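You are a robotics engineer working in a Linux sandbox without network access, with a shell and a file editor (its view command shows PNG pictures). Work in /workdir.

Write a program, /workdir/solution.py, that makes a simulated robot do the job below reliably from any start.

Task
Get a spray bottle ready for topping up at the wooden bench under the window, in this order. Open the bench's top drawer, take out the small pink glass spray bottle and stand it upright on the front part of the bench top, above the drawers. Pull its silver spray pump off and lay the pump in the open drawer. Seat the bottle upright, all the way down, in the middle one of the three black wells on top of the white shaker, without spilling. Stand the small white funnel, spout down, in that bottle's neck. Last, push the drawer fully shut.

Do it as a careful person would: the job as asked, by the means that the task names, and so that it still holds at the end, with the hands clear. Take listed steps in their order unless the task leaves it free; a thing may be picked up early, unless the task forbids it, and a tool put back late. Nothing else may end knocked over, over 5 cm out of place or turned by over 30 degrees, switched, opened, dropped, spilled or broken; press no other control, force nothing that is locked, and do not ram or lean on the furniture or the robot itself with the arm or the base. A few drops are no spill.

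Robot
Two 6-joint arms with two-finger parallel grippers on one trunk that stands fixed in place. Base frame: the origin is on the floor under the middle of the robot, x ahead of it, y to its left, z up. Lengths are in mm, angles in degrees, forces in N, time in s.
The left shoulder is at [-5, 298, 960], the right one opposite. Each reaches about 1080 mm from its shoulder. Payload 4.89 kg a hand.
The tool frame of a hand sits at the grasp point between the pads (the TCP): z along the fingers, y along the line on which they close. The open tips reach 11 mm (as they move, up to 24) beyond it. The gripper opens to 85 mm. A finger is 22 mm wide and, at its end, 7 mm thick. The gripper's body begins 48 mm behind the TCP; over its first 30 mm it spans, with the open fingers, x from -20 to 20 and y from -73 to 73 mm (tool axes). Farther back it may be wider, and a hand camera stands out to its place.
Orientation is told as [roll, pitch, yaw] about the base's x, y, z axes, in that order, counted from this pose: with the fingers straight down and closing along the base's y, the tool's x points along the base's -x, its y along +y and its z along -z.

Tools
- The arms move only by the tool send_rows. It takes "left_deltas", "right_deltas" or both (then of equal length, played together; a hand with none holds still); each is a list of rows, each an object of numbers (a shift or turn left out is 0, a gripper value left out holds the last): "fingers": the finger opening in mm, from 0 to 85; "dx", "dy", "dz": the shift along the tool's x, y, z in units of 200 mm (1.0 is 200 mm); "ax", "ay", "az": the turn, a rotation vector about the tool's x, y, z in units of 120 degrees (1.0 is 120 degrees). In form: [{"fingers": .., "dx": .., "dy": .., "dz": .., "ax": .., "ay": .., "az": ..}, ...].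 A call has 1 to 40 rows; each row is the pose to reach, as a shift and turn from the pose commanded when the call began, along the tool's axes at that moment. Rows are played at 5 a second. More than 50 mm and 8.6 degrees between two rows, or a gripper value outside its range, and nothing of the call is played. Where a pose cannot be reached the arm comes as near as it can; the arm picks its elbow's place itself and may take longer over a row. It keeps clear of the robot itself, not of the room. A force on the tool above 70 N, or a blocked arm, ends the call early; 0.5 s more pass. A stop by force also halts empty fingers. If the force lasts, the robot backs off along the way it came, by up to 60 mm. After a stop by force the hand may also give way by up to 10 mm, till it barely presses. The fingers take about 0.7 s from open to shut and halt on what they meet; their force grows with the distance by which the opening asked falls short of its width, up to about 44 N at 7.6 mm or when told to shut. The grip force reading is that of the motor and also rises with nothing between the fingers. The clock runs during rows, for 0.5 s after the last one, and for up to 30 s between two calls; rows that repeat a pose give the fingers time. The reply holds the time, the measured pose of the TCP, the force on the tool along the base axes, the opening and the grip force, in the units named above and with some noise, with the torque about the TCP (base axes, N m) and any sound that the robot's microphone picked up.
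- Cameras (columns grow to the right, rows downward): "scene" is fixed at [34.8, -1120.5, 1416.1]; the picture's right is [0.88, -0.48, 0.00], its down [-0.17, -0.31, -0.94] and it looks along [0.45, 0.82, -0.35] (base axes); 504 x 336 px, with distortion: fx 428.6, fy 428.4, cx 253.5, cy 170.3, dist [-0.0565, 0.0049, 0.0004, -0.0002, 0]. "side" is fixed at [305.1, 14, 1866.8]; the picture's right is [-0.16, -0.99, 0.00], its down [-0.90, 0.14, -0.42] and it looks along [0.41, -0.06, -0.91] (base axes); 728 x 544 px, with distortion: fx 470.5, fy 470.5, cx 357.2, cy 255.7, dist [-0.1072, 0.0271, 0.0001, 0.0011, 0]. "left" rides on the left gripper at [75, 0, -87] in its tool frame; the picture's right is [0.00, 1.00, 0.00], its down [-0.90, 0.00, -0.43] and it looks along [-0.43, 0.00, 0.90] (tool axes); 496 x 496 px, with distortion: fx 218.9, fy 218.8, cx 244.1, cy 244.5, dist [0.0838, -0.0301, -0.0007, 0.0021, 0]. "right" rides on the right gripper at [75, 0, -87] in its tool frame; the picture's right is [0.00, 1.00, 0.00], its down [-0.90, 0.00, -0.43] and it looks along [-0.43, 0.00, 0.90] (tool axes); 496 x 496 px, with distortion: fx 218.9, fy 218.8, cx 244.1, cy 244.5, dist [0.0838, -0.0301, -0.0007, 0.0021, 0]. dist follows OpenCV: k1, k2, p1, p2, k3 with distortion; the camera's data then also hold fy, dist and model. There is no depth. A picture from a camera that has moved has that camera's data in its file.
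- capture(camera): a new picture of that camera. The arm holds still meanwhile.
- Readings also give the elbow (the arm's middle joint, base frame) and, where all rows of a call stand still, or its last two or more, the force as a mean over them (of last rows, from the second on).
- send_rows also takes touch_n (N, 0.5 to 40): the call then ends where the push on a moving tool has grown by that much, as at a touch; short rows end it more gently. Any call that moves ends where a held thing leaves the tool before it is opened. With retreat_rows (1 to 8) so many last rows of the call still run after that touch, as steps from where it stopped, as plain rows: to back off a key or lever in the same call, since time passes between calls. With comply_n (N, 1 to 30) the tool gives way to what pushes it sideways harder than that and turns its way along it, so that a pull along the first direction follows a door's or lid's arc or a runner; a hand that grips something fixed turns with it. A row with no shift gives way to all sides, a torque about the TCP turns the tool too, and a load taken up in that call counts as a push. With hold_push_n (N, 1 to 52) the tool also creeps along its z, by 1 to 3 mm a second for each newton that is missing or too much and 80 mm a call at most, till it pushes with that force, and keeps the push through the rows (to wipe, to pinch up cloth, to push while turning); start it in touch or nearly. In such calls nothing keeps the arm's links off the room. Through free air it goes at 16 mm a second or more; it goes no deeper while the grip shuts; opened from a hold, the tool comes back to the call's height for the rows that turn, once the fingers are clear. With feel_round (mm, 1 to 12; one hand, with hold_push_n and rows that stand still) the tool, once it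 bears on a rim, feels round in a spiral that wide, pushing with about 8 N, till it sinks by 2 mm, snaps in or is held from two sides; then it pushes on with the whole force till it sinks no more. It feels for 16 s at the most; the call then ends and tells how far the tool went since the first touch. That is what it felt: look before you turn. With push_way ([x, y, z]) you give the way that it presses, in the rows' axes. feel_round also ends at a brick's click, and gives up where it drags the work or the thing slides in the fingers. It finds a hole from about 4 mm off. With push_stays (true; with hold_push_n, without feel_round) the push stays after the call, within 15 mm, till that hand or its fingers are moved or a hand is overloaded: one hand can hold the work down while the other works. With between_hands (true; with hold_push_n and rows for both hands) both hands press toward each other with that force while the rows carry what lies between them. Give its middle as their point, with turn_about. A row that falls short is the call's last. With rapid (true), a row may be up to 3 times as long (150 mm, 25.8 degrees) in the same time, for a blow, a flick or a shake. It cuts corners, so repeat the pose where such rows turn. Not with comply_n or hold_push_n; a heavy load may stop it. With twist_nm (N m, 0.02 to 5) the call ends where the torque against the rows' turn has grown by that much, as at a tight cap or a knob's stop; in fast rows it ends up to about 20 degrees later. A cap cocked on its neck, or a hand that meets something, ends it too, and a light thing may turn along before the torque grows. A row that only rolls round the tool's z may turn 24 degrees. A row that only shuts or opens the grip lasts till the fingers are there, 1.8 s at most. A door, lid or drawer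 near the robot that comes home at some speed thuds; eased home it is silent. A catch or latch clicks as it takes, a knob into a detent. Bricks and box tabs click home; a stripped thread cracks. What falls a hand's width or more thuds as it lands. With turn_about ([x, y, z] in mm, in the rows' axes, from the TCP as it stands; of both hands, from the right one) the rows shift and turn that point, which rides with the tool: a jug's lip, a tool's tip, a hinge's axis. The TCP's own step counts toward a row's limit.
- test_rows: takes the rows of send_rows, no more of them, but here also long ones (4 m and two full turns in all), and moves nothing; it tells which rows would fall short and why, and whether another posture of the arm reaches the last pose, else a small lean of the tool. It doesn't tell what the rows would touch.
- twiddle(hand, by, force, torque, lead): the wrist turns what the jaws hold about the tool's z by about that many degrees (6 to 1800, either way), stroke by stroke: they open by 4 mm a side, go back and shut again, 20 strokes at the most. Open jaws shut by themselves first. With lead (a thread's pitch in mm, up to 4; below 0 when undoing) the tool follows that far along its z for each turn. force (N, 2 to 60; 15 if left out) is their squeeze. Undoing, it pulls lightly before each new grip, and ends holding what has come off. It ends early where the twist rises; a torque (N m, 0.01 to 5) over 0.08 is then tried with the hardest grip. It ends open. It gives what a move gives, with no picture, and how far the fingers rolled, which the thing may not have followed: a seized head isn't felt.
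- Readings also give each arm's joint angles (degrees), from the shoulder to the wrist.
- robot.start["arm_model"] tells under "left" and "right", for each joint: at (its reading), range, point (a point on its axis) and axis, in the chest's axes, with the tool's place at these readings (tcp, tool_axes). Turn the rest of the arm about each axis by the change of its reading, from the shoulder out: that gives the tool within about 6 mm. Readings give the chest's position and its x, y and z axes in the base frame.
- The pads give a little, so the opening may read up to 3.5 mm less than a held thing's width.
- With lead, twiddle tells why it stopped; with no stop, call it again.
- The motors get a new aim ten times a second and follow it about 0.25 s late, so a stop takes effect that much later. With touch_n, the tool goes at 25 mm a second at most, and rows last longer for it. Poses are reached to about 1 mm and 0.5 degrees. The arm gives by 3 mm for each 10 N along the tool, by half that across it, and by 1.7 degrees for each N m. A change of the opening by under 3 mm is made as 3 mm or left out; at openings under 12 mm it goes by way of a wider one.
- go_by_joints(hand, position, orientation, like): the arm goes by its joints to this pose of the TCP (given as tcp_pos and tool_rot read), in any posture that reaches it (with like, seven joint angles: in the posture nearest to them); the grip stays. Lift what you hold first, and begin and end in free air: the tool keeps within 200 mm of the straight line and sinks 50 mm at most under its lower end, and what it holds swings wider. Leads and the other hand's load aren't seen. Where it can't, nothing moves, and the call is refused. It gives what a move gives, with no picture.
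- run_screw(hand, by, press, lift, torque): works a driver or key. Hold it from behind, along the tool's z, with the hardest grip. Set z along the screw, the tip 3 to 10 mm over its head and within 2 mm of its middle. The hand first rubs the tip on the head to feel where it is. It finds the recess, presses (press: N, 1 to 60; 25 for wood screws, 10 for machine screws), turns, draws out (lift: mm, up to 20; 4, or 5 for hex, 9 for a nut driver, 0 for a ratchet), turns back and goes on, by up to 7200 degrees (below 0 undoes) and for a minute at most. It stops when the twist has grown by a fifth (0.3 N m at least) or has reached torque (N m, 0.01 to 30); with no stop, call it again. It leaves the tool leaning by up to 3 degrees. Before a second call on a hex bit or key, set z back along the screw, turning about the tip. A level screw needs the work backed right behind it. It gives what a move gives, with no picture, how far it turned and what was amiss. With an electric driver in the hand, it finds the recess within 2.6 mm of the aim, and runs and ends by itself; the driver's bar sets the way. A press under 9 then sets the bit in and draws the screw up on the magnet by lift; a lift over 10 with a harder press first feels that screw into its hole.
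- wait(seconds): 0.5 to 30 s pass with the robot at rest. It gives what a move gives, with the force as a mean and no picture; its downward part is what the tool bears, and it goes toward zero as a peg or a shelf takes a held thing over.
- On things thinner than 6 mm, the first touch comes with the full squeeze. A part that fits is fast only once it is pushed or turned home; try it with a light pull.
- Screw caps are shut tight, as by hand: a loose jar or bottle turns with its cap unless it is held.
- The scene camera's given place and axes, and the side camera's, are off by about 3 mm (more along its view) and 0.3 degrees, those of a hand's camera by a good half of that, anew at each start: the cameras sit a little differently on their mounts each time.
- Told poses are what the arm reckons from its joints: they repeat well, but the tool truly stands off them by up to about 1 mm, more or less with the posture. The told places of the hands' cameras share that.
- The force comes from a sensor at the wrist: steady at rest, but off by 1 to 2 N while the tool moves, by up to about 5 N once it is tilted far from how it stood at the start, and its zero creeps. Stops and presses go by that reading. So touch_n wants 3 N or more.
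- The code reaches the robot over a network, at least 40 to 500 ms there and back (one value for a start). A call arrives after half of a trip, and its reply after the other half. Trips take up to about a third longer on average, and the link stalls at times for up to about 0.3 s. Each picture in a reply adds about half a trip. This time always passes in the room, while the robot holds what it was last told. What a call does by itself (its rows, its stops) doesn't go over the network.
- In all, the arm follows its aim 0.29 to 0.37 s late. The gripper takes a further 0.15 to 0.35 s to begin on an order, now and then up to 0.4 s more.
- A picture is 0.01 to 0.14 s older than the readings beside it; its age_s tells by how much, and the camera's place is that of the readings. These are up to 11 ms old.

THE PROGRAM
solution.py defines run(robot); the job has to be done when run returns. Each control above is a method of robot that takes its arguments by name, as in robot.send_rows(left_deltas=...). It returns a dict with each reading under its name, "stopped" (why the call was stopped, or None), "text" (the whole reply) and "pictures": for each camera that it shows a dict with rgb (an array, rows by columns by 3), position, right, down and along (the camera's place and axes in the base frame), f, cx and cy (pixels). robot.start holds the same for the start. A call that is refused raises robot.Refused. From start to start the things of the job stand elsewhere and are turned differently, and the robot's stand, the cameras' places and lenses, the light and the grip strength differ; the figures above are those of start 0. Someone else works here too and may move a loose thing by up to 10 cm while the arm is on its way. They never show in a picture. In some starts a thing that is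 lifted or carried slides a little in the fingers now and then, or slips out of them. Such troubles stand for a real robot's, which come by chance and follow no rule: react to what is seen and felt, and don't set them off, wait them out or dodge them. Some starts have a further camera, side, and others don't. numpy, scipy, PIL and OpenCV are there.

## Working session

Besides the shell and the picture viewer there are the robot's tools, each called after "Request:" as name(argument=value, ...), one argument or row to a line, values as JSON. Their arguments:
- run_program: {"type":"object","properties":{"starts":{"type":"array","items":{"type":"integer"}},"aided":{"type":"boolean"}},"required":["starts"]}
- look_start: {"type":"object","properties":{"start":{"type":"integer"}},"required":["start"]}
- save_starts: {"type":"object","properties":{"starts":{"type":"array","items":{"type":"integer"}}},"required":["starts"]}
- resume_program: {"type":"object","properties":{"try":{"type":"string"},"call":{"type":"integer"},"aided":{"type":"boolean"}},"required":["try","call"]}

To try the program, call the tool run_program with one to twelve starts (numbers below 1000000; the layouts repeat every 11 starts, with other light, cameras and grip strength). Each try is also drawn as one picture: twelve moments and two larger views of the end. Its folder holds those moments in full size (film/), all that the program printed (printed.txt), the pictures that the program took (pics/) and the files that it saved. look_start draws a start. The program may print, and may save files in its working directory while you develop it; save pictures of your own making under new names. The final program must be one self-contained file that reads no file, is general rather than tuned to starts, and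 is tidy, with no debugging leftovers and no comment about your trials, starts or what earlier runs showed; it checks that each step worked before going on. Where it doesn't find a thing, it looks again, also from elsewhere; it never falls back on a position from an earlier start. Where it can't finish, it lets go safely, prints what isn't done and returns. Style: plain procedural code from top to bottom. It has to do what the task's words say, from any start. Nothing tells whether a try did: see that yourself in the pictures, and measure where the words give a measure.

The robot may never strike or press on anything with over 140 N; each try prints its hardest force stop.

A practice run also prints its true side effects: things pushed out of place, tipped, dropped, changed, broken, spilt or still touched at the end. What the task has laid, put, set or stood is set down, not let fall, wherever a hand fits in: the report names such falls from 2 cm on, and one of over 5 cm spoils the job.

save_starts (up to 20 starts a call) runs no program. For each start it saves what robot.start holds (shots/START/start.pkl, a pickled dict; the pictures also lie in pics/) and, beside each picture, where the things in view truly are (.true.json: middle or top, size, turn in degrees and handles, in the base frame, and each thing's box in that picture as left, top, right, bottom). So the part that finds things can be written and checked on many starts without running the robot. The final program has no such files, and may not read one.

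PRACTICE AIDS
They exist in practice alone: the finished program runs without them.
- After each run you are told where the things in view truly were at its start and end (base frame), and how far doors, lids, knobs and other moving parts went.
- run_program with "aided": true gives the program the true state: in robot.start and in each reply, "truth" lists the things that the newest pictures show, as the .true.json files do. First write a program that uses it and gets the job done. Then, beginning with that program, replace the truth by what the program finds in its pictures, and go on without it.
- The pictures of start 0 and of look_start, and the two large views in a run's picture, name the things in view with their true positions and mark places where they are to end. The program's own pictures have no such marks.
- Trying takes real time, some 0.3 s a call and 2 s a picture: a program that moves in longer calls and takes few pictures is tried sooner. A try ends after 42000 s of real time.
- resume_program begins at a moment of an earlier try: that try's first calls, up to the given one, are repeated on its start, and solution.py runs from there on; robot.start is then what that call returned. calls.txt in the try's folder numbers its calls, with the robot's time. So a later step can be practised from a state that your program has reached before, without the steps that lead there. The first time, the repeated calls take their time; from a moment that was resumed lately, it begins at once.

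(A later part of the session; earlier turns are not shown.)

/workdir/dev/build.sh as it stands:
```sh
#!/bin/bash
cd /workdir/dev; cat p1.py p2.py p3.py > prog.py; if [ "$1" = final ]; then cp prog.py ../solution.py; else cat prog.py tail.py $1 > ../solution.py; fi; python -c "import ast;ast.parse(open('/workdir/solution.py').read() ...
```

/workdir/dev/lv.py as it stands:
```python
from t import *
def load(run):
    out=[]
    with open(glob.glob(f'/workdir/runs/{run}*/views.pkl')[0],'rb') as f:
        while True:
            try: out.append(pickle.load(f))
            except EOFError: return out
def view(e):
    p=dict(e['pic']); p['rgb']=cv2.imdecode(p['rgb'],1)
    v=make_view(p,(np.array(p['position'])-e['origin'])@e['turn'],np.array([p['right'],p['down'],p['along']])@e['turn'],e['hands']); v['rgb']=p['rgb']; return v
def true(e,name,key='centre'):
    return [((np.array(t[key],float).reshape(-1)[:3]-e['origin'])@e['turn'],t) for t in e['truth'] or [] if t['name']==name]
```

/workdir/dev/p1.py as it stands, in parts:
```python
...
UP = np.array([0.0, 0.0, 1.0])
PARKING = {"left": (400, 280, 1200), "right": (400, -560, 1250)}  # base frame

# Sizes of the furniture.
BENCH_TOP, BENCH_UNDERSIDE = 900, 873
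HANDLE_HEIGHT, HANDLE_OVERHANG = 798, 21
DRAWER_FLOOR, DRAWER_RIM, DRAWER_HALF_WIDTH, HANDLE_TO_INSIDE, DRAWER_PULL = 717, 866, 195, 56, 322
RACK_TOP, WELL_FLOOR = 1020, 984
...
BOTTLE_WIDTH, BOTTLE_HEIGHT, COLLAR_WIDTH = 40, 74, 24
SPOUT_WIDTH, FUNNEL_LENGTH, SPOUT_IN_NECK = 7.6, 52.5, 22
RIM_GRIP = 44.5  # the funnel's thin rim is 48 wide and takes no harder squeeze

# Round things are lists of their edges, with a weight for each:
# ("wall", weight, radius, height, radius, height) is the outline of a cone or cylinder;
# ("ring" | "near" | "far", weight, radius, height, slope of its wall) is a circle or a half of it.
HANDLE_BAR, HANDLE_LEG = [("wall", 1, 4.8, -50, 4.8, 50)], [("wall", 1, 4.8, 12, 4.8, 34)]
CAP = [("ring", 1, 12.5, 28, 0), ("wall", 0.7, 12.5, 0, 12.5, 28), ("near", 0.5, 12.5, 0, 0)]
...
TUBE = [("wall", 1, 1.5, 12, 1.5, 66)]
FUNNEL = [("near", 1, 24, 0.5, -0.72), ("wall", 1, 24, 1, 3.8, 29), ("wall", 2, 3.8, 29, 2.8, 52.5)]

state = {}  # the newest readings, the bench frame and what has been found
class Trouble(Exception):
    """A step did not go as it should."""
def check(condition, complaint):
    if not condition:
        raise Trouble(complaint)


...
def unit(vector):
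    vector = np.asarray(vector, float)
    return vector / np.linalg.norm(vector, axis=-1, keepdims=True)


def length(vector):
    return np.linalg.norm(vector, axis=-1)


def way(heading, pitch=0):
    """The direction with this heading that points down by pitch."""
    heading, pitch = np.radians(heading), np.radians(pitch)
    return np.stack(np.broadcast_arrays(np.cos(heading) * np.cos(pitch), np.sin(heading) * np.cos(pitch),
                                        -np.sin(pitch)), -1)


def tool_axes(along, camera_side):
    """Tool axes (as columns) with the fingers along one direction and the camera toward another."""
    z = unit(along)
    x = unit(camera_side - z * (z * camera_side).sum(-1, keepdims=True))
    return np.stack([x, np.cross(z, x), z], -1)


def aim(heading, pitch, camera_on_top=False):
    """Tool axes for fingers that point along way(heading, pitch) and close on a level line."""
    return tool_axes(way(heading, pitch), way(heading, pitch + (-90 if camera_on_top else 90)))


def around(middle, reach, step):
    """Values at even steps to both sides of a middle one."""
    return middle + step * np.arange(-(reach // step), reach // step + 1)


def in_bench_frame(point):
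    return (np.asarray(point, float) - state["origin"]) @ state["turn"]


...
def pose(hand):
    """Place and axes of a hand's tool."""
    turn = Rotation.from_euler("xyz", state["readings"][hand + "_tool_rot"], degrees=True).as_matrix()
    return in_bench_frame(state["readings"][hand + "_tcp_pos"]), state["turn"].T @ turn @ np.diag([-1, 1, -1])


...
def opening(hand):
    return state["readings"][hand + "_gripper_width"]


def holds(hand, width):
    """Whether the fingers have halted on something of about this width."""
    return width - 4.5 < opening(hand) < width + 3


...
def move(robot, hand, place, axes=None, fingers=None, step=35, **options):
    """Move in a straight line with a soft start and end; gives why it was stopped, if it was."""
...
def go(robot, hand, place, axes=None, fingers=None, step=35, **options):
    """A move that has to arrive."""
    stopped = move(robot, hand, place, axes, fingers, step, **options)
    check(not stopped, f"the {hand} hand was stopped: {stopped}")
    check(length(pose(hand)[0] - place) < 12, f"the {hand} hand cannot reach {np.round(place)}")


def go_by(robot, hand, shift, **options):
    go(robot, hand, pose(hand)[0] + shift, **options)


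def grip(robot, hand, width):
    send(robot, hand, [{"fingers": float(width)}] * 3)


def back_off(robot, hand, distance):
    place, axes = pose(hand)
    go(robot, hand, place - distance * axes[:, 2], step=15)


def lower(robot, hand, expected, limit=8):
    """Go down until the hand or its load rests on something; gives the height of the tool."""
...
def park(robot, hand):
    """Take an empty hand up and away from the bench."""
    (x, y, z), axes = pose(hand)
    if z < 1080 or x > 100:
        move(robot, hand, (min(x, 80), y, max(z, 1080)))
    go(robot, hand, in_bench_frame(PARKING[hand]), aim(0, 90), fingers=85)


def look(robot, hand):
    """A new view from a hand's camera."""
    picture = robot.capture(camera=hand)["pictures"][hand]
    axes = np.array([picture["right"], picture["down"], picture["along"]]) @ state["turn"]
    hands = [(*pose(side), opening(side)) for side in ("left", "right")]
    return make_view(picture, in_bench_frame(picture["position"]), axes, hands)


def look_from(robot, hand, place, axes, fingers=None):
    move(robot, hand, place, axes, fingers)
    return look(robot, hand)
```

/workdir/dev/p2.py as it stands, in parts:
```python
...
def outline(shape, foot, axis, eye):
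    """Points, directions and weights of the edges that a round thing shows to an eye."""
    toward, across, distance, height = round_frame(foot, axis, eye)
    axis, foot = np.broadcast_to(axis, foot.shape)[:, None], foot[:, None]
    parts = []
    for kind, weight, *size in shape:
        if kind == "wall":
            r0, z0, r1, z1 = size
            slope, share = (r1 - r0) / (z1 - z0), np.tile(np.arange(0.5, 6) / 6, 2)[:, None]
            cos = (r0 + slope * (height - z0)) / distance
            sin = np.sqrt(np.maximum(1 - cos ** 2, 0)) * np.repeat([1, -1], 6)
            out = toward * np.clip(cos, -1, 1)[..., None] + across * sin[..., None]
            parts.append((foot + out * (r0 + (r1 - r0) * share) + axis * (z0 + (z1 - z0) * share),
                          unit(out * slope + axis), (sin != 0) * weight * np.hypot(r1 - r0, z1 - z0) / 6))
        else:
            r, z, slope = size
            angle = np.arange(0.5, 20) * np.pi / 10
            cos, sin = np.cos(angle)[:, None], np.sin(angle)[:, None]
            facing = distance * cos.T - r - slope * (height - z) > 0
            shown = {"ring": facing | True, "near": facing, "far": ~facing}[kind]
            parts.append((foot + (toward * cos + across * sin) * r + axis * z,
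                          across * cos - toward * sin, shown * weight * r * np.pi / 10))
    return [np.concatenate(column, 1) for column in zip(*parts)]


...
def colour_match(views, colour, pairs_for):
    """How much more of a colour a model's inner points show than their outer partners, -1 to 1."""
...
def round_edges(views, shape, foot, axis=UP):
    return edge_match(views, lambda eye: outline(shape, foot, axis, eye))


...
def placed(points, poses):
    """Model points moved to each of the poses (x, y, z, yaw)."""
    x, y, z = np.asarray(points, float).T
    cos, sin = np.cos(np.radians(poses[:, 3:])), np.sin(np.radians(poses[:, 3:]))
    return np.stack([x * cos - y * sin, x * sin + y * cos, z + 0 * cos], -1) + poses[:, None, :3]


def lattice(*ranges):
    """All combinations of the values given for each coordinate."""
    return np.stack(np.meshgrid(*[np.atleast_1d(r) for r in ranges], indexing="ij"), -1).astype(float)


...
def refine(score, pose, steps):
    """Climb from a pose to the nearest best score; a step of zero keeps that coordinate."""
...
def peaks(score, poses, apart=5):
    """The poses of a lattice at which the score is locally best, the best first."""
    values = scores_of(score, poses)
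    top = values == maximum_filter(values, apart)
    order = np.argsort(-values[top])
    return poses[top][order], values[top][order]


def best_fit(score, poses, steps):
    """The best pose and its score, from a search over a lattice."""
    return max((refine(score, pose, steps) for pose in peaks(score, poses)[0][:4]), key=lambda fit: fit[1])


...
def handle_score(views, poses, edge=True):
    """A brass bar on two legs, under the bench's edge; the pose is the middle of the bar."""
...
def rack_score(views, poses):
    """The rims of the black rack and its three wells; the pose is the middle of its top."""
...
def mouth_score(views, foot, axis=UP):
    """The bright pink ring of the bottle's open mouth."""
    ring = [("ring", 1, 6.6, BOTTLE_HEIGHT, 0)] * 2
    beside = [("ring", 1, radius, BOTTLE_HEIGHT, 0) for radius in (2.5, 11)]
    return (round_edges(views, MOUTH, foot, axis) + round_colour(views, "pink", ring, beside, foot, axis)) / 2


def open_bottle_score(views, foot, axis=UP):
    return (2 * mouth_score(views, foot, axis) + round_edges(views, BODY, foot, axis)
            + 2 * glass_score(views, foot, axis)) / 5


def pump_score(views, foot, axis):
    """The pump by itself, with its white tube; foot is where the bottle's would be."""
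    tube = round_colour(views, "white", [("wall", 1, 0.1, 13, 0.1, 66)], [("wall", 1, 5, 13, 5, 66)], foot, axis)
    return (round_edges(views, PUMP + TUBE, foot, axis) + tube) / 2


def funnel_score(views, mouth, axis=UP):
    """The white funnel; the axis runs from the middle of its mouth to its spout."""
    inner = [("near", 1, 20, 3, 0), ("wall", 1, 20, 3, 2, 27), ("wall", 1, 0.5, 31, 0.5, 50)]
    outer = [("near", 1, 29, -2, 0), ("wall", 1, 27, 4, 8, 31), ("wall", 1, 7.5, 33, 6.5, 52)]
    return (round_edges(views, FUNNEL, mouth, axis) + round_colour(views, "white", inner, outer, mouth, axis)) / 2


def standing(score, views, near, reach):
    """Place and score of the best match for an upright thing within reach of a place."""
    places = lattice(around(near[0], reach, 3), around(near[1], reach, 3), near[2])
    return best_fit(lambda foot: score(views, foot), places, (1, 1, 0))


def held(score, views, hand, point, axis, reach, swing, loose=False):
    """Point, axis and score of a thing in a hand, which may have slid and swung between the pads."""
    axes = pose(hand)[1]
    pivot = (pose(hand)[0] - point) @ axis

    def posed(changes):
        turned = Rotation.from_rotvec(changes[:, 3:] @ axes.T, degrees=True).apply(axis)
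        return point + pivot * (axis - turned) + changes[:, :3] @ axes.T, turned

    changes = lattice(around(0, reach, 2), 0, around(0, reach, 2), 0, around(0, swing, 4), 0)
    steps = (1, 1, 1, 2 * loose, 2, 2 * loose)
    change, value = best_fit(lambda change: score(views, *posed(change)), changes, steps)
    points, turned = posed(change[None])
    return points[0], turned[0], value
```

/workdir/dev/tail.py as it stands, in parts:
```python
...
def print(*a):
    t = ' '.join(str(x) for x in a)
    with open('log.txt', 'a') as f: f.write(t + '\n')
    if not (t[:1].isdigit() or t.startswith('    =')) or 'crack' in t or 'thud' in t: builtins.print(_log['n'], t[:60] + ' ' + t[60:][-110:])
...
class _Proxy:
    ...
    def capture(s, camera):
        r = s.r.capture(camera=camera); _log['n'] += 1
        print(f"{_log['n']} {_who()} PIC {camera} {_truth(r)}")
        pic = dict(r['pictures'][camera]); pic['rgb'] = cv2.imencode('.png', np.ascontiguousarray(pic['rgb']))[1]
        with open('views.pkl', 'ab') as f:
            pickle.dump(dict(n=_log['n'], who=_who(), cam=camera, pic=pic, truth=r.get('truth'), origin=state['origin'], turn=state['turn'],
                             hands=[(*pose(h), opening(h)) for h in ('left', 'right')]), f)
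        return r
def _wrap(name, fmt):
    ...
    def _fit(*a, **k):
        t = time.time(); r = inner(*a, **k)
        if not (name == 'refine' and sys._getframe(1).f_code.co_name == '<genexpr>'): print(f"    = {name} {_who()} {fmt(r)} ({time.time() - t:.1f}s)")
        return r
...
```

```bash
cd /workdir/dev; cp p1.py p1_old.py; cp p2.py p2_old.py; cp p3.py p3_old.py; python - <<'E'
import re
s=open('p1.py').read()
s=s.replace("HANDLE_TO_INSIDE, DRAWER_PULL = 717, 866, 195, 56, 322","HANDLE_TO_INSIDE, DRAWER_PULL = 717, 866, 195, 56, 342")
s=s.replace('''PARKING = {"left": (400, 280, 1200), "right": (400, -560, 1250)}  # base frame
''','''PARKING = {"left": (400, 280, 1200), "right": (400, -560, 1250)}  # base frame
NEAREST_HANDLE = 238  # base frame: the left hand cannot work a handle nearer to the trunk than this
''')
s=s.replace('''SPOUT_WIDTH, FUNNEL_LENGTH, SPOUT_IN_NECK = 7.6, 52.5, 22
RIM_GRIP = 44.5  # the funnel's thin rim is 48 wide and takes no harder squeeze
''','''FUNNEL_RADIUS, FUNNEL_LENGTH, FUNNEL_SLANT, FUNNEL_WALL = 23.5, 52.5, 36, 5
SPOUT_WIDTH, SPOUT_IN_NECK = 7.6, 23
''')
s=s.replace('''# ("ring" | "near" | "far", weight, radius, height, slope of its wall) is a circle or a half of it.''','''# ("ring" | "near" | "far", weight, radius, height, slope of its wall) is a circle or a half of it;
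# a "rim" is a whole circle when it is seen from its open side, and else the near half.''')
s=s.replace('FUNNEL = [("near", 1, 24, 0.5, -0.72)','FUNNEL = [("rim", 1, 24, 0.5, -0.72)')
open('p1.py','w').write(s)
s=open('p2.py').read()
s=s.replace('''{"ring": facing | True, "near": facing, "far": ~facing}[kind]''','''{"ring": facing | True, "near": facing, "far": ~facing, "rim": facing | (height < z)}[kind]''')
s=s[:s.index('def held(')]+'''def held(score, views, hand, point, axis):
    """Point, axis and score of a thing in a hand, which may have slid and swung between the pads."""
    place, axes = pose(hand)

    def posed(slides):
        swings = Rotation.from_rotvec(slides[:, 3:] * axes[:, 1], degrees=True)
        return place + swings.apply(point - place) + slides[:, :3] @ axes.T, swings.apply(axis)

    slides = lattice(around(0, 14, 2), 0, around(0, 14, 2), around(0, 24, 4))
    slide, value = best_fit(lambda slides: score(views, *posed(slides)), slides, (1, 1, 1, 2))
    points, turned = posed(slide[None])
    return points[0], turned[0], value


def closest(score, views, point, axis):
    """Point, axis and score of the best match near a pose, with both ends of the thing free to move."""
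    frame = tool_axes(axis, np.roll(axis, 1) * (1, 1, -1)).T

    def posed(shifts):
        return point + shifts[:, :3] @ frame, unit(50 * axis + (shifts[:, 3:] - shifts[:, :2]) @ frame[:2])

    shift, value = refine(lambda shifts: score(views, *posed(shifts)), np.zeros(5), np.ones(5))
    points, turned = posed(shift[None])
    return points[0], turned[0], value
'''
open('p2.py','w').write(s)
E
cat > p3.py <<'E'


# ---------------------------------------------------------------- room for the hands

def drawer_front():
    """Where the inside of the open drawer begins."""
    return state["handle"][0] + HANDLE_TO_INSIDE


def hand_room(places, axes, width):
    """The gap that a hand at each of these poses leaves to the drawer's walls and to the bench."""
    balls = [(0, 0, -80, 40), (0, 0, -120, 40), (0, 0, -170, 45), (0, 0, -240, 65), (75, 0, -100, 30),
             (-36, 0, -100, 26), (-36, 0, -130, 26)]
    for side in (-1, 1):
        balls += [(0, side * (width / 2 + 5), 8, 14), (0, side * (width / 2 + 10), -15, 14),
                  (0, side * (width * 0.35 + 26), -35, 17), (0, side * (width * 0.15 + 43), -58, 20)]
    balls = np.array(balls, float)
    middles = places[:, None] + np.einsum("...ij,kj->...ki", axes, balls[:, :3])
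    front, half = drawer_front(), DRAWER_HALF_WIDTH
    boxes = [((front - 20, -half - 35, 0), (front, half + 35, DRAWER_RIM)),
             ((front, half, 0), (0, half + 15, DRAWER_RIM)), ((front, -half - 15, 0), (0, -half, DRAWER_RIM)),
             ((0, -999, BENCH_UNDERSIDE), (999, 999, BENCH_TOP)), ((15, -999, BENCH_TOP), (999, 999, BENCH_TOP + 95))]
    return np.min([length(middles - np.clip(middles, *box)) - balls[:, 3] for box in boxes], axis=(0, 2))


def drawer_floor(step):
    return lattice(np.arange(drawer_front() + 10, 40, step), around(0, DRAWER_HALF_WIDTH - 10, step), DRAWER_FLOOR)


def drawer_views(robot, hand, sides):
    """Views of the open drawer's floor from above."""
    middle = drawer_front() / 2
    return [look_from(robot, hand, (middle + 30 + 30 * (i % 2), y, 965), aim(0, 90)) for i, y in enumerate(sides)]


def pump_spot(views):
    """Place and heading for the tool that leave the pump and the fingers most room between the caps."""
    caps, values = peaks(lambda foot: round_edges(views, CAP, foot), drawer_floor(2.5), 9)
    gaps = KDTree(caps[values > 0.4 * np.median(values[:10]), :2])
    discs = [(8, 0, 14), (-8, 0, 8)] + [(along, 0, 3) for along in range(20, 75, 9)]
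    discs += [(along, side * across, 10) for along, across in ((14, 20), (-4, 21), (-18, 28)) for side in (-1, 1)]
    discs = np.array(discs, float)
    poses = lattice(np.arange(drawer_front(), -60, 4), around(20, 130, 4), DRAWER_FLOOR + 24, range(-100, -69, 10))
    poses = poses.reshape(-1, 4)
    middles = placed(discs * (1, 1, 0), poses)[..., :2]
    to_caps = (gaps.query(middles)[0] - 12.5 - discs[:, 2]).min(-1)
    to_walls = np.minimum(DRAWER_HALF_WIDTH - np.abs(middles[..., 1]), middles[..., 0] - drawer_front()).min(-1)
    on_the_way = [hand_room(poses[:, :3] + rise * UP, aim(poses[:, 3], 60, True), 36) - 12 for rise in range(0, 160, 20)]
    room = np.min([to_caps, to_walls - 15, *on_the_way], axis=0)
    best = room.argmax()
    check(room[best] > 2, "no free place for the pump is seen in the drawer")
    return poses[best, :3], poses[best, 3], room[best]


# ---------------------------------------------------------------- the drawer

def find_bench(robot):
    """Find the top drawer's handle and set the bench frame by it."""
    go(robot, "right", in_bench_frame(PARKING["right"]), aim(0, 90), 85)
    places = lattice(np.arange(420, 850, 4), np.arange(-550, 250, 8), HANDLE_HEIGHT, around(0, 12, 6))
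    views = [look_from(robot, "left", (440, 0, 1180), aim(0, 80), 85)]
    for place in ((420, -200, 1120), (480, 150, 1200), (460, -280, 1200)):
        views = [views[-1], look_from(robot, "left", place, aim(0, 75))]
        found, value = best_fit(lambda poses: handle_score(views, poses), places, (2, 2, 0, 0.5))
        if value > 0.5:
            break
    check(value > 0.5, "the top drawer's handle is not seen")
    ahead = way(found[3])
    state["turn"] = np.column_stack([ahead, np.cross(UP, ahead), UP])
    state["origin"] = np.r_[found[:2], 0] + HANDLE_OVERHANG * ahead
    state["handle"] = in_bench_frame(found[:3])
    see_handle(robot)
    state["origin"] = state["origin"] + (state["handle"][0] + HANDLE_OVERHANG) * ahead
    state["handle"][0] = -HANDLE_OVERHANG


def handle_grip():
    """Place and axes of the left tool on the handle."""
    axes = tool_axes(way(0, 50) + (0, -0.36, 0), np.array([0, 1, 0]))
    return state["handle"] + (0, 15, 0) - 8 * axes[:, 2], axes


def see_handle(robot):
    """From just in front of the handle, see how far out it stands."""
    for offset in ((-20, 0, 30), (-50, 30, 90), (-20, -40, 130)):
        place, axes = handle_grip()
        views = [look_from(robot, "left", place - 80 * axes[:, 2] + offset, axes, 26)]
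        x, y, z = state["handle"]
        places = lattice(around(x, 45, 3), around(y, 12, 4), z, 0)
        found, value = best_fit(lambda poses: handle_score(views, poses, edge=False), places, (1, 1, 0, 0))
        if value > 0.5:
            state["handle"] = np.array([found[0], y, z])
            return
    raise Trouble("the drawer's handle is not seen")


def take_handle(robot):
    place, axes = handle_grip()
    go(robot, "left", place - 40 * axes[:, 2], axes)
    go(robot, "left", place, axes, step=8, touch_n=12)
    grip(robot, "left", 0)
    check(holds("left", 9.6), "the fingers missed the handle")


def slide_drawer(robot, distance, **options):
    """Move the handle that the left hand holds along the runners, and keep track of it."""
    start = pose("left")[0]
    stopped = move(robot, "left", start + (distance, 0, 0), **options)
    state["handle"] = state["handle"] + (pose("left")[0][0] - start[0], 0, 0)
    check(holds("left", 9.6), "the handle slipped out of the fingers")
    return stopped


def leave_handle(robot):
    grip(robot, "left", 26)
    back_off(robot, "left", 50)
    see_handle(robot)


def open_drawer(robot):
    if "handle" in state:
        see_handle(robot)
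    else:
        find_bench(robot)
    goal = max(-HANDLE_OVERHANG - DRAWER_PULL, NEAREST_HANDLE - state["origin"][0])
    take_handle(robot)
    slide_drawer(robot, goal - state["handle"][0], step=10, comply_n=10)
    leave_handle(robot)
    check(state["handle"][0] < goal + 20, "the drawer did not come out far enough")
    move(robot, "left", state["handle"] + (-20, 200, 285))
    park(robot, "left")


def shut_drawer(robot):
    go(robot, "left", (state["handle"][0] + 60, 150, 1120), aim(0, 90))
    see_handle(robot)
    take_handle(robot)
    rest = -HANDLE_OVERHANG - state["handle"][0]
    if rest > 30:
        slide_drawer(robot, rest - 25, step=10, comply_n=10)
    for _ in range(3):
        slide_drawer(robot, -HANDLE_OVERHANG + 8 - state["handle"][0], step=1.5, touch_n=20)
        if state["handle"][0] > -HANDLE_OVERHANG - 1.5:
            break
    leave_handle(robot)
    check(state["handle"][0] > -HANDLE_OVERHANG - 2, "the drawer is not fully shut")
    park(robot, "left")


# ---------------------------------------------------------------- the bottle

def hover(robot, hand, score, place, pose_for, fingers):
    """Come to rest over an upright thing, following it if it has been moved; gives its place."""
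    for _ in range(4):
        views = [look_from(robot, hand, *pose_for(place), fingers)]
        found, value = standing(score, views, place, 110)
        check(value > 0.25, "the thing is no longer where it was seen")
        if length(found - place) < 8:
            return found
        place = found
    raise Trouble("the thing does not stay in one place")


def over_bottle(foot):
    """The plainest pose from which to take the bottle from above that keeps the hand off the furniture."""
    axes = aim(0, 80)
    if foot[2] < BENCH_TOP:
        choices = [aim(heading, pitch) for heading in (0, -45, 45, -90, 90) for pitch in (90, 75, 65, 55)]
        paths = [foot + 44 * UP - np.arange(10, 100, 20)[:, None] * axes[:, 2] for axes in choices]
        axes = choices[np.argmax([min(15, hand_room(*both, 64).min()) for both in zip(paths, choices)])]
    return foot + 44 * UP - 90 * axes[:, 2], axes


def find_bottle(robot, score):
    """Where the bottle stands, in the drawer or on the bench."""
    for sides in ((-80, 0, 80), (130, 40, -130)):
        views = drawer_views(robot, "right", sides)
        foot, value = best_fit(lambda foot: score(views, foot), drawer_floor(3), (1, 1, 0))
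        if value > 0.25:
            return foot
        views = [look_from(robot, "right", (70, y / 2 + 40, 1120), aim(0, 85)) for y in sides]
        foot, value = standing(score, views, (90, 40, BENCH_TOP), 200)
        if value > 0.25:
            return foot
    raise Trouble("the pink bottle is not seen standing anywhere")


def carry_to_front(robot, score, foot):
    """Take the bottle from above and stand it near the bench's front edge."""
    spot = np.array([50.0, 60.0, BENCH_TOP])
    foot = hover(robot, "right", score, foot, over_bottle, 64)
    axes = pose("right")[1]
    place = foot + 44 * UP - 10 * axes[:, 2]
    go(robot, "right", place - 70 * axes[:, 2])
    go(robot, "right", place, step=10, touch_n=8)
    grip(robot, "right", 0)
    check(holds("right", BOTTLE_WIDTH), "the fingers missed the bottle")
    go_by(robot, "right", 36 * UP, step=12)
    look(robot, "right")
    if foot[2] < BENCH_TOP:
        go_by(robot, "right", (min(0, -60 - foot[0]), 0, 0), step=12)
        go_by(robot, "right", (BENCH_TOP - DRAWER_FLOOR) * UP, step=20)
    axes = aim(0, np.degrees(np.arcsin(min(1, -axes[2, 2]))))
    place = spot + 44 * UP - 10 * axes[:, 2]
    go(robot, "right", place + 30 * UP, axes, step=25)
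    look(robot, "right")
    height = lower(robot, "right", place[2], 15)
    check(height < place[2] + 25, "the bottle did not come down on the bench")
    grip(robot, "right", 66)
    back_off(robot, "right", 80)
    return spot


def bottle_at_front(robot, score):
    """See to it that the bottle stands at the front of the bench; gives its place."""
    foot = state.pop("bottle", None)
    for _ in range(4):
        foot = find_bottle(robot, score) if foot is None else foot
        if foot[2] == BENCH_TOP:
            foot = hover(robot, "right", score, foot, over_bottle, 70)
            if 30 < foot[0] < 62 and 20 < foot[1] < 110:
                state["bottle"] = foot
                return foot
        foot = carry_to_front(robot, score, foot)
    raise Trouble("the bottle does not stay at the front of the bench")


def stand_bottle(robot):
    bottle_at_front(robot, closed_bottle_score)


def take_from_side(robot, score, foot, axes, height):
    """Take the standing bottle with the right hand, at this height over its foot."""
    along = axes[:, 2]
    place = foot + height * UP - 10 * along
    heading = np.degrees(np.arctan2(along[1], along[0]))
    go(robot, "right", foot - 110 * way(heading, 30) + 85 * UP, aim(heading, 45), 70)
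    views = [look_from(robot, "right", place - 60 * along, axes)]
    found, value = standing(score, views, foot, 30)
    check(value > 0.18 and length(found - foot) < 14, "the bottle is no longer where it was seen")
    go(robot, "right", place, axes, step=10, touch_n=8)
    grip(robot, "right", 0)
    check(holds("right", BOTTLE_WIDTH), "the fingers missed the bottle")


def pull_pump(robot):
    """The right hand holds the bottle low down while the left one pulls the pump up by its collar."""
    foot = bottle_at_front(robot, closed_bottle_score)
    take_from_side(robot, closed_bottle_score, foot, aim(35, 24), 24)
    holding = pose("right")[0]
    axes = aim(-90, 35)
    place = foot + 77 * UP - 11 * axes[:, 2]
    go(robot, "left", place - 70 * axes[:, 2] + 60 * UP, axes, 40)
    go(robot, "left", place - 45 * axes[:, 2], axes)
    go(robot, "left", place, axes, step=8, touch_n=10)
    grip(robot, "left", 0)
    check(holds("left", COLLAR_WIDTH), "the fingers missed the pump's collar")
    go(robot, "left", place + 20 * UP, step=2)
    check(holds("left", COLLAR_WIDTH) and holds("right", BOTTLE_WIDTH), "the pump did not come off")
    go(robot, "left", place + 85 * UP, step=10)
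    go_by(robot, "left", (0, 130, 0))
    lower(robot, "right", holding[2], 5)
    grip(robot, "right", 70)
    back_off(robot, "right", 70)
    park(robot, "right")


def lay_pump(robot):
    go(robot, "left", (-60, 150, 1050), aim(-60, 80))
    views = drawer_views(robot, "left", (90, 20, -50))
    place, heading, room = pump_spot(views)
    axes = aim(heading, 60, True)
    go(robot, "left", place + 220 * UP, axes)
    go(robot, "left", place + 40 * UP, step=20, touch_n=10)
    look(robot, "left")
    height = lower(robot, "left", place[2] + 2, 12)
    check(height < place[2] + 12, "the pump did not come down on the drawer's floor")
    grip(robot, "left", 34)
    go_by(robot, "left", 60 * UP, step=12)
    go_by(robot, "left", 160 * UP)
    grip(robot, "left", 85)
    views = drawer_views(robot, "left", (0, 80))
    poses = lattice(around(place[0], 60, 4), around(place[1], 60, 4), DRAWER_FLOOR + 12, range(0, 360, 6), 0)
    found, value = best_fit(lambda p: pump_score(views, p[:, :3] - 73 * way(p[:, 3], p[:, 4]), way(p[:, 3], p[:, 4])), poses, (1, 1, 0, 2, 3))
    check(value > 0.0, "the pump is not seen in the drawer")
    park(robot, "left")


def find_well(robot):
    """The middle of the floor of the rack's middle well."""
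    for y in (60, 220, -100):
        views = [look_from(robot, "right", (130, y, 1200), aim(0, 70), 85)]
        poses = lattice(np.arange(150, 430, 4), around(y, 220, 4), RACK_TOP, around(0, 10, 10))
        found, value = best_fit(lambda poses: rack_score(views, poses), poses, (2, 2, 0, 2))
        if value > 0.45:
            views.append(look_from(robot, "right", found[:3] + (-70, 0, 130), aim(0, 65)))
            found, value = refine(lambda poses: rack_score(views, poses), found, (2, 2, 0, 1))
            go(robot, "right", (90, found[1], 1150), aim(0, 70))
            if value > 0.45:
                return np.r_[found[:2], WELL_FLOOR]
    raise Trouble("the shaker's wells are not seen")


def watch_well(robot):
    """Bring the left hand's camera to where it sees the middle well from the side."""
    axes = aim(-42, 32)
    place = state["well"] + BOTTLE_HEIGHT * UP - 225 * way(-58, 24) - axes @ (75, 0, -87)
    if length(pose("left")[0] - place) > 10:
        go(robot, "left", place + (-60, 40, 30), axes, 20)
        go(robot, "left", place, axes)


def seat_bottle(robot):
    well = state["well"] = find_well(robot)
    foot = bottle_at_front(robot, open_bottle_score)
    axes = aim(10, 25)
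    take_from_side(robot, open_bottle_score, foot, axes, 54)
    offset = pose("right")[0] - foot
    watch_well(robot)
    go_by(robot, "right", 25 * UP, step=10)
    go(robot, "right", np.r_[foot[:2] + offset[:2], RACK_TOP + 22 + offset[2]], step=15)
    go(robot, "right", np.r_[well[:2], RACK_TOP + 22] + offset, axes, step=20)
    views = [look(robot, hand) for hand in ("left", "right")]
    now = held(open_bottle_score, views, "right", pose("right")[0] - offset, UP)
    height = lower(robot, "right", WELL_FLOOR + offset[2], 10)
    check(height < WELL_FLOOR + offset[2] + 6, "the bottle did not go down into the well")
    grip(robot, "right", 58)
    go_by(robot, "right", 10 * UP - 60 * axes[:, 2], step=12)
    see_seated(robot)
    park(robot, "right")
    park(robot, "left")


def see_seated(robot):
    """Check that the bottle stands on the floor of the middle well, and note just where."""
    well = state["well"]
    views = [look_from(robot, "right", well + (-45, y, 150), aim(heading, 50), 70) for y, heading in ((10, -10), (-25, 25))]
    views.append(look(robot, "left"))
    foot, value = standing(open_bottle_score, views, well, 12)
    closest(open_bottle_score, views, foot, UP)
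    check(value > 0.22 and length(foot - well) < 10, "the bottle is not seen seated in the middle well")
    state["seated"] = foot


# ---------------------------------------------------------------- the funnel

def find_funnel(robot):
    """Where the funnel stands on its mouth."""
    for y in (340, 150, 500):
        views = [look_from(robot, "left", (40, y + side, 1130), aim(0, 85), 85) for side in (-40, 40)]
        places = lattice(np.arange(10, 260, 3), around(y, 210, 3), BENCH_TOP)
        mouth, value = best_fit(lambda mouth: funnel_score(views, mouth), places, (1, 1, 0))
        if value > 0.5:
            return mouth
    raise Trouble("the funnel is not seen")


def tab_heading(views, mouth):
    """Which way the tab on the funnel's rim points."""
    poses = lattice(*mouth, range(0, 360, 4)).reshape(-1, 4)
    inner = [(x, y, 1) for x in (27, 30) for y in (-1.5, 1.5)]
    outer = [(x, y, 1) for x in (27, 30) for y in (-9, 9)]
    return poses[colour_match(views, "white", lambda eye: (placed(inner, poses), placed(outer, poses))).argmax(), 3]


def take_funnel(robot):
    """Take the funnel by its spout, with its tab away from where the other hand will take hold."""
    mouth = hover(robot, "left", funnel_score, find_funnel(robot), lambda place: (place + 135 * UP, aim(0, 85)), 40)
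    views = [look(robot, "left")]
    tab = way(tab_heading(views, mouth))
    axes = aim(next(heading for heading in (0, -30, 30, -60, 55) if way(heading) @ tab > -0.6), 72)
    views.append(look_from(robot, "left", mouth + 40 * UP - 60 * axes[:, 2], axes))
    found, value = standing(funnel_score, views[1:], mouth, 30)
    check(value > 0.4 and length(found - mouth) < 8, "the funnel is no longer where it was seen")
    mouth = standing(funnel_score, views, mouth, 6)[0]
    go(robot, "left", mouth + 41 * UP - 14 * axes[:, 2], axes, step=8, touch_n=8)
    grip(robot, "left", 14)
    grip(robot, "left", SPOUT_WIDTH - 3.5)
    check(holds("left", SPOUT_WIDTH), "the fingers missed the funnel's spout")
    place, axes = pose("left")
    return ((mouth - place) @ axes) * (1, 0, 1), UP @ axes


def hand_over(robot, mouth, axis):
    """The left hand holds the funnel level; the right one pinches its wall, which keeps it round."""
    meeting, giving, camera_side = np.array([85.0, 160.0, BENCH_TOP + 95]), aim(-90, 25, True), way(180)
    go_by(robot, "left", 70 * UP, step=15)
    go(robot, "left", (50, 260, 1040), aim(0, 90))
    go(robot, "left", meeting - giving @ mouth + (0, 20, 30), giving)
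    go(robot, "left", meeting - giving @ mouth, giving)
    go(robot, "right", meeting + (-30, -130, 150), tool_axes(way(90, 60), camera_side), 22)
    go(robot, "right", meeting + (0, -75, 60), tool_axes(way(90, 28), camera_side))
    views = [look(robot, "left"), look(robot, "right")]
    mouth, axis, value = held(funnel_score, views, "left", meeting, giving @ axis)
    check(value > 0.4, "the funnel is not seen in the left hand")
    mouth[0] = pose("left")[0][0]
    rise = np.degrees(np.arcsin(axis[2]))
    wall, outward = way(90, FUNNEL_SLANT - rise), way(90, FUNNEL_SLANT - rise - 90)
    place = mouth + FUNNEL_RADIUS * way(90, -rise - 90) - 14 * wall - 1.3 * outward
    go(robot, "right", place - 25 * wall, tool_axes(wall, camera_side))
    go(robot, "right", place, step=8)
    for width in (13, 0):
        grip(robot, "right", width)
    check(holds("right", FUNNEL_WALL + 1), "the fingers missed the funnel's wall")
    grip(robot, "left", 26)
    back_off(robot, "left", 70)
    place, axes = pose("right")
    return (mouth - place) @ axes, axis @ axes


def aligned(view, foot):
    """The view, shifted so that it shows the bottle's mouth just where it is taken to be."""
    sideways = tool_axes(foot + BOTTLE_HEIGHT * UP - view["origin"], UP)[:, :2].T
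    shift, value = best_fit(lambda shifts: open_bottle_score([view], foot + shifts @ sideways),
                            lattice(around(0, 8, 1), around(0, 8, 1)), (0.5, 0.5))
    shift, value = refine(lambda shifts: mouth_score([view], foot + shifts @ sideways), shift, (0.5, 0.5))
    check(value > 0.2, "the bottle's mouth is not seen")
    return dict(view, origin=view["origin"] - shift @ sideways)


def place_funnel(robot):
    foot = state["seated"]
    neck = foot + BOTTLE_HEIGHT * UP
    mouth, axis = hand_over(robot, *take_funnel(robot))
    park(robot, "left")
    go_by(robot, "right", 80 * UP, step=20)
    go(robot, "right", (130, neck[1], neck[2] + 90), tool_axes(way(35, 90 - FUNNEL_SLANT), way(125)), step=25)
    watch_well(robot)
    for gap in (20, 8, 6, 6, 6):
        axes = pose("right")[1]
        upright = Rotation.align_vectors([-UP], [axes @ axis])[0].as_matrix() @ axes
        go(robot, "right", neck + (gap + FUNNEL_LENGTH) * UP - upright @ mouth, upright, step=15)
        views = [aligned(look(robot, hand), foot) for hand in ("left", "right")]
        place, axes = pose("right")
        point, down, value = closest(funnel_score, views, *held(funnel_score, views, "right", place + axes @ mouth, axes @ axis)[:2])
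        check(value > 0.3, "the funnel is not seen in the right hand")
        mouth, axis = (point - place) @ axes, down @ axes
        miss = length((point + FUNNEL_LENGTH * down - neck)[:2])
        if gap < 10 and miss < 1.2:
            break
    check(miss < 2.5, "the spout does not come over the neck")
    shift = neck - (point + FUNNEL_LENGTH * down)
    go_by(robot, "right", shift + 3 * UP)
    goal = pose("right")[0][2] - 3 - SPOUT_IN_NECK
    height = lower(robot, "right", goal, 2)
    views = [look(robot, hand) for hand in ("left", "right")]
    check(height < goal + 8, "the spout did not go into the neck")
    grip(robot, "right", 16)
    back_off(robot, "right", 45)
    views = [look(robot, hand) for hand in ("left", "right")]
    closest(funnel_score, views, neck + (FUNNEL_LENGTH - SPOUT_IN_NECK) * UP, -UP)
    go_by(robot, "left", (-60, 40, 30))
    park(robot, "left")
    park(robot, "right")


# ---------------------------------------------------------------- the job

def clear_hands(robot):
    for hand in ("left", "right"):
        place, axes = pose(hand)
        if length(place - in_bench_frame(PARKING[hand])) > 20:
            grip(robot, hand, min(85, max(26, opening(hand) + 15)))
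            move(robot, hand, place - 50 * axes[:, 2] + 10 * UP, step=15)
            park(robot, hand)


STEPS = (open_drawer, stand_bottle, pull_pump, lay_pump, seat_bottle, place_funnel, shut_drawer)


def run(robot):
    state.update(readings=dict(robot.start), origin=np.zeros(3), turn=np.eye(3))
    state.update(globals().get("PRESET", {}))
    for step in STEPS:
        for _ in range(3):
            try:
                step(robot)
                break
            except Trouble as trouble:
                print("TROUBLE", step.__name__, trouble)
                for hand in ("left", "right"):
                    look(robot, hand)
                robot.capture(camera="scene")
                if "no longer" not in str(trouble):
                    return
                clear_hands(robot)
        else:
            return
E
sed -i "s/^_wrap('held', \(.*\)$/for _n in ('held', 'closest'): _wrap(_n, \1/" tail.py
sed -i "s/if not (name == 'refine' and sys._getframe(1).f_code.co_name == '<genexpr>')/if not (name in ('refine', 'best_fit') and sys._getframe(1).f_code.co_name in ('<genexpr>', 'held', 'closest'))/" tail.py
./build.sh; python - <<'E'
from lv import *
state['handle']=np.array([-363,0,798.])
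for f in ((-100,-18),(-70,-18),(-40,-18),(-20,0),(0,0),(15,0),(-100,150),(-260,0),(-260,-150),(-40,160)):
    p,a=over_bottle(np.r_[f,717.]); print(f,a[:,2],hand_room(np.r_[f,761.]-np.arange(10,100,20)[:,None]*a[:,2],a,64).min())
for run in ('015_start2','015_start7','015_start3','015_start9'):
    E=[e for e in load(run) if 'lay_pump' in e['who']][:3]; state['handle']=np.array([-339,0,798.]); t=time.time(); print(run,pump_spot([view(e) for e in E]),time.time()-t)
E
```

```text
(-100, -18) [ 0.  0. -1.] 38.0
(-70, -18) [ 0.26  0.   -0.97] 37.69676521487082
(-40, -18) [ 0.42  0.   -0.91] 27.860928458157538
(-20, 0) [ 0.57  0.   -0.82] 27.61837951815461
(0, 0) [ 0.57  0.   -0.82] 7.626972001421819
(15, 0) [ 0.57  0.   -0.82] -7.354485422545562
(-100, 150) [ 0.    0.42 -0.91] 27.4
(-260, 0) [ 0. -0. -1.] -20.0
(-260, -150) [ 0. -0. -1.] -20.0
(-40, 160) [ 0.41  0.41 -0.82] -4.351791328556999
015_start2 (array([-171.,  -52.,  741.]), np.float64(-70.0), np.float64(15.913760781114508)) 1.4033050537109375
015_start7 (array([-175.,  -52.,  741.]), np.float64(-70.0), np.float64(15.916469507021588)) 1.3425216674804688
015_start3 (array([-139.,  -52.,  741.]), np.float64(-70.0), np.float64(14.955772576337438)) 1.372495174407959
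015_start9 (array([-143.,  -52.,  741.]), np.float64(-70.0), np.float64(16.370479984451528)) 1.3752946853637695
```

```bash
cd /workdir/dev; sed -i 's/for heading in (0, -45, 45, -90, 90) for pitch in (90, 75, 65, 55)/for heading in (0, -45, 45, -90, 90, 150) for pitch in (90, 75, 65, 55)/' p3.py; ./build.sh; cat > key.sh <<'E'
#!/bin/bash
# key.sh RUN pattern
for f in /workdir/runs/$1*/log.txt; do echo "== $(basename $(dirname $f))"; grep -E "$2" $f | sed -E 's/<[a-z_<]+//; s/ t[0-9]+\.[0-9]//; s/ \([0-9.]+s\)//; s/ +/ /g; s/stopped in row [0-9]+ \([a-z]+ hand\): the force on the tool changed.*/TOUCH/' | cut -c1-${3:-170}; done
E
chmod +x key.sh
```

```text
(no output)
```

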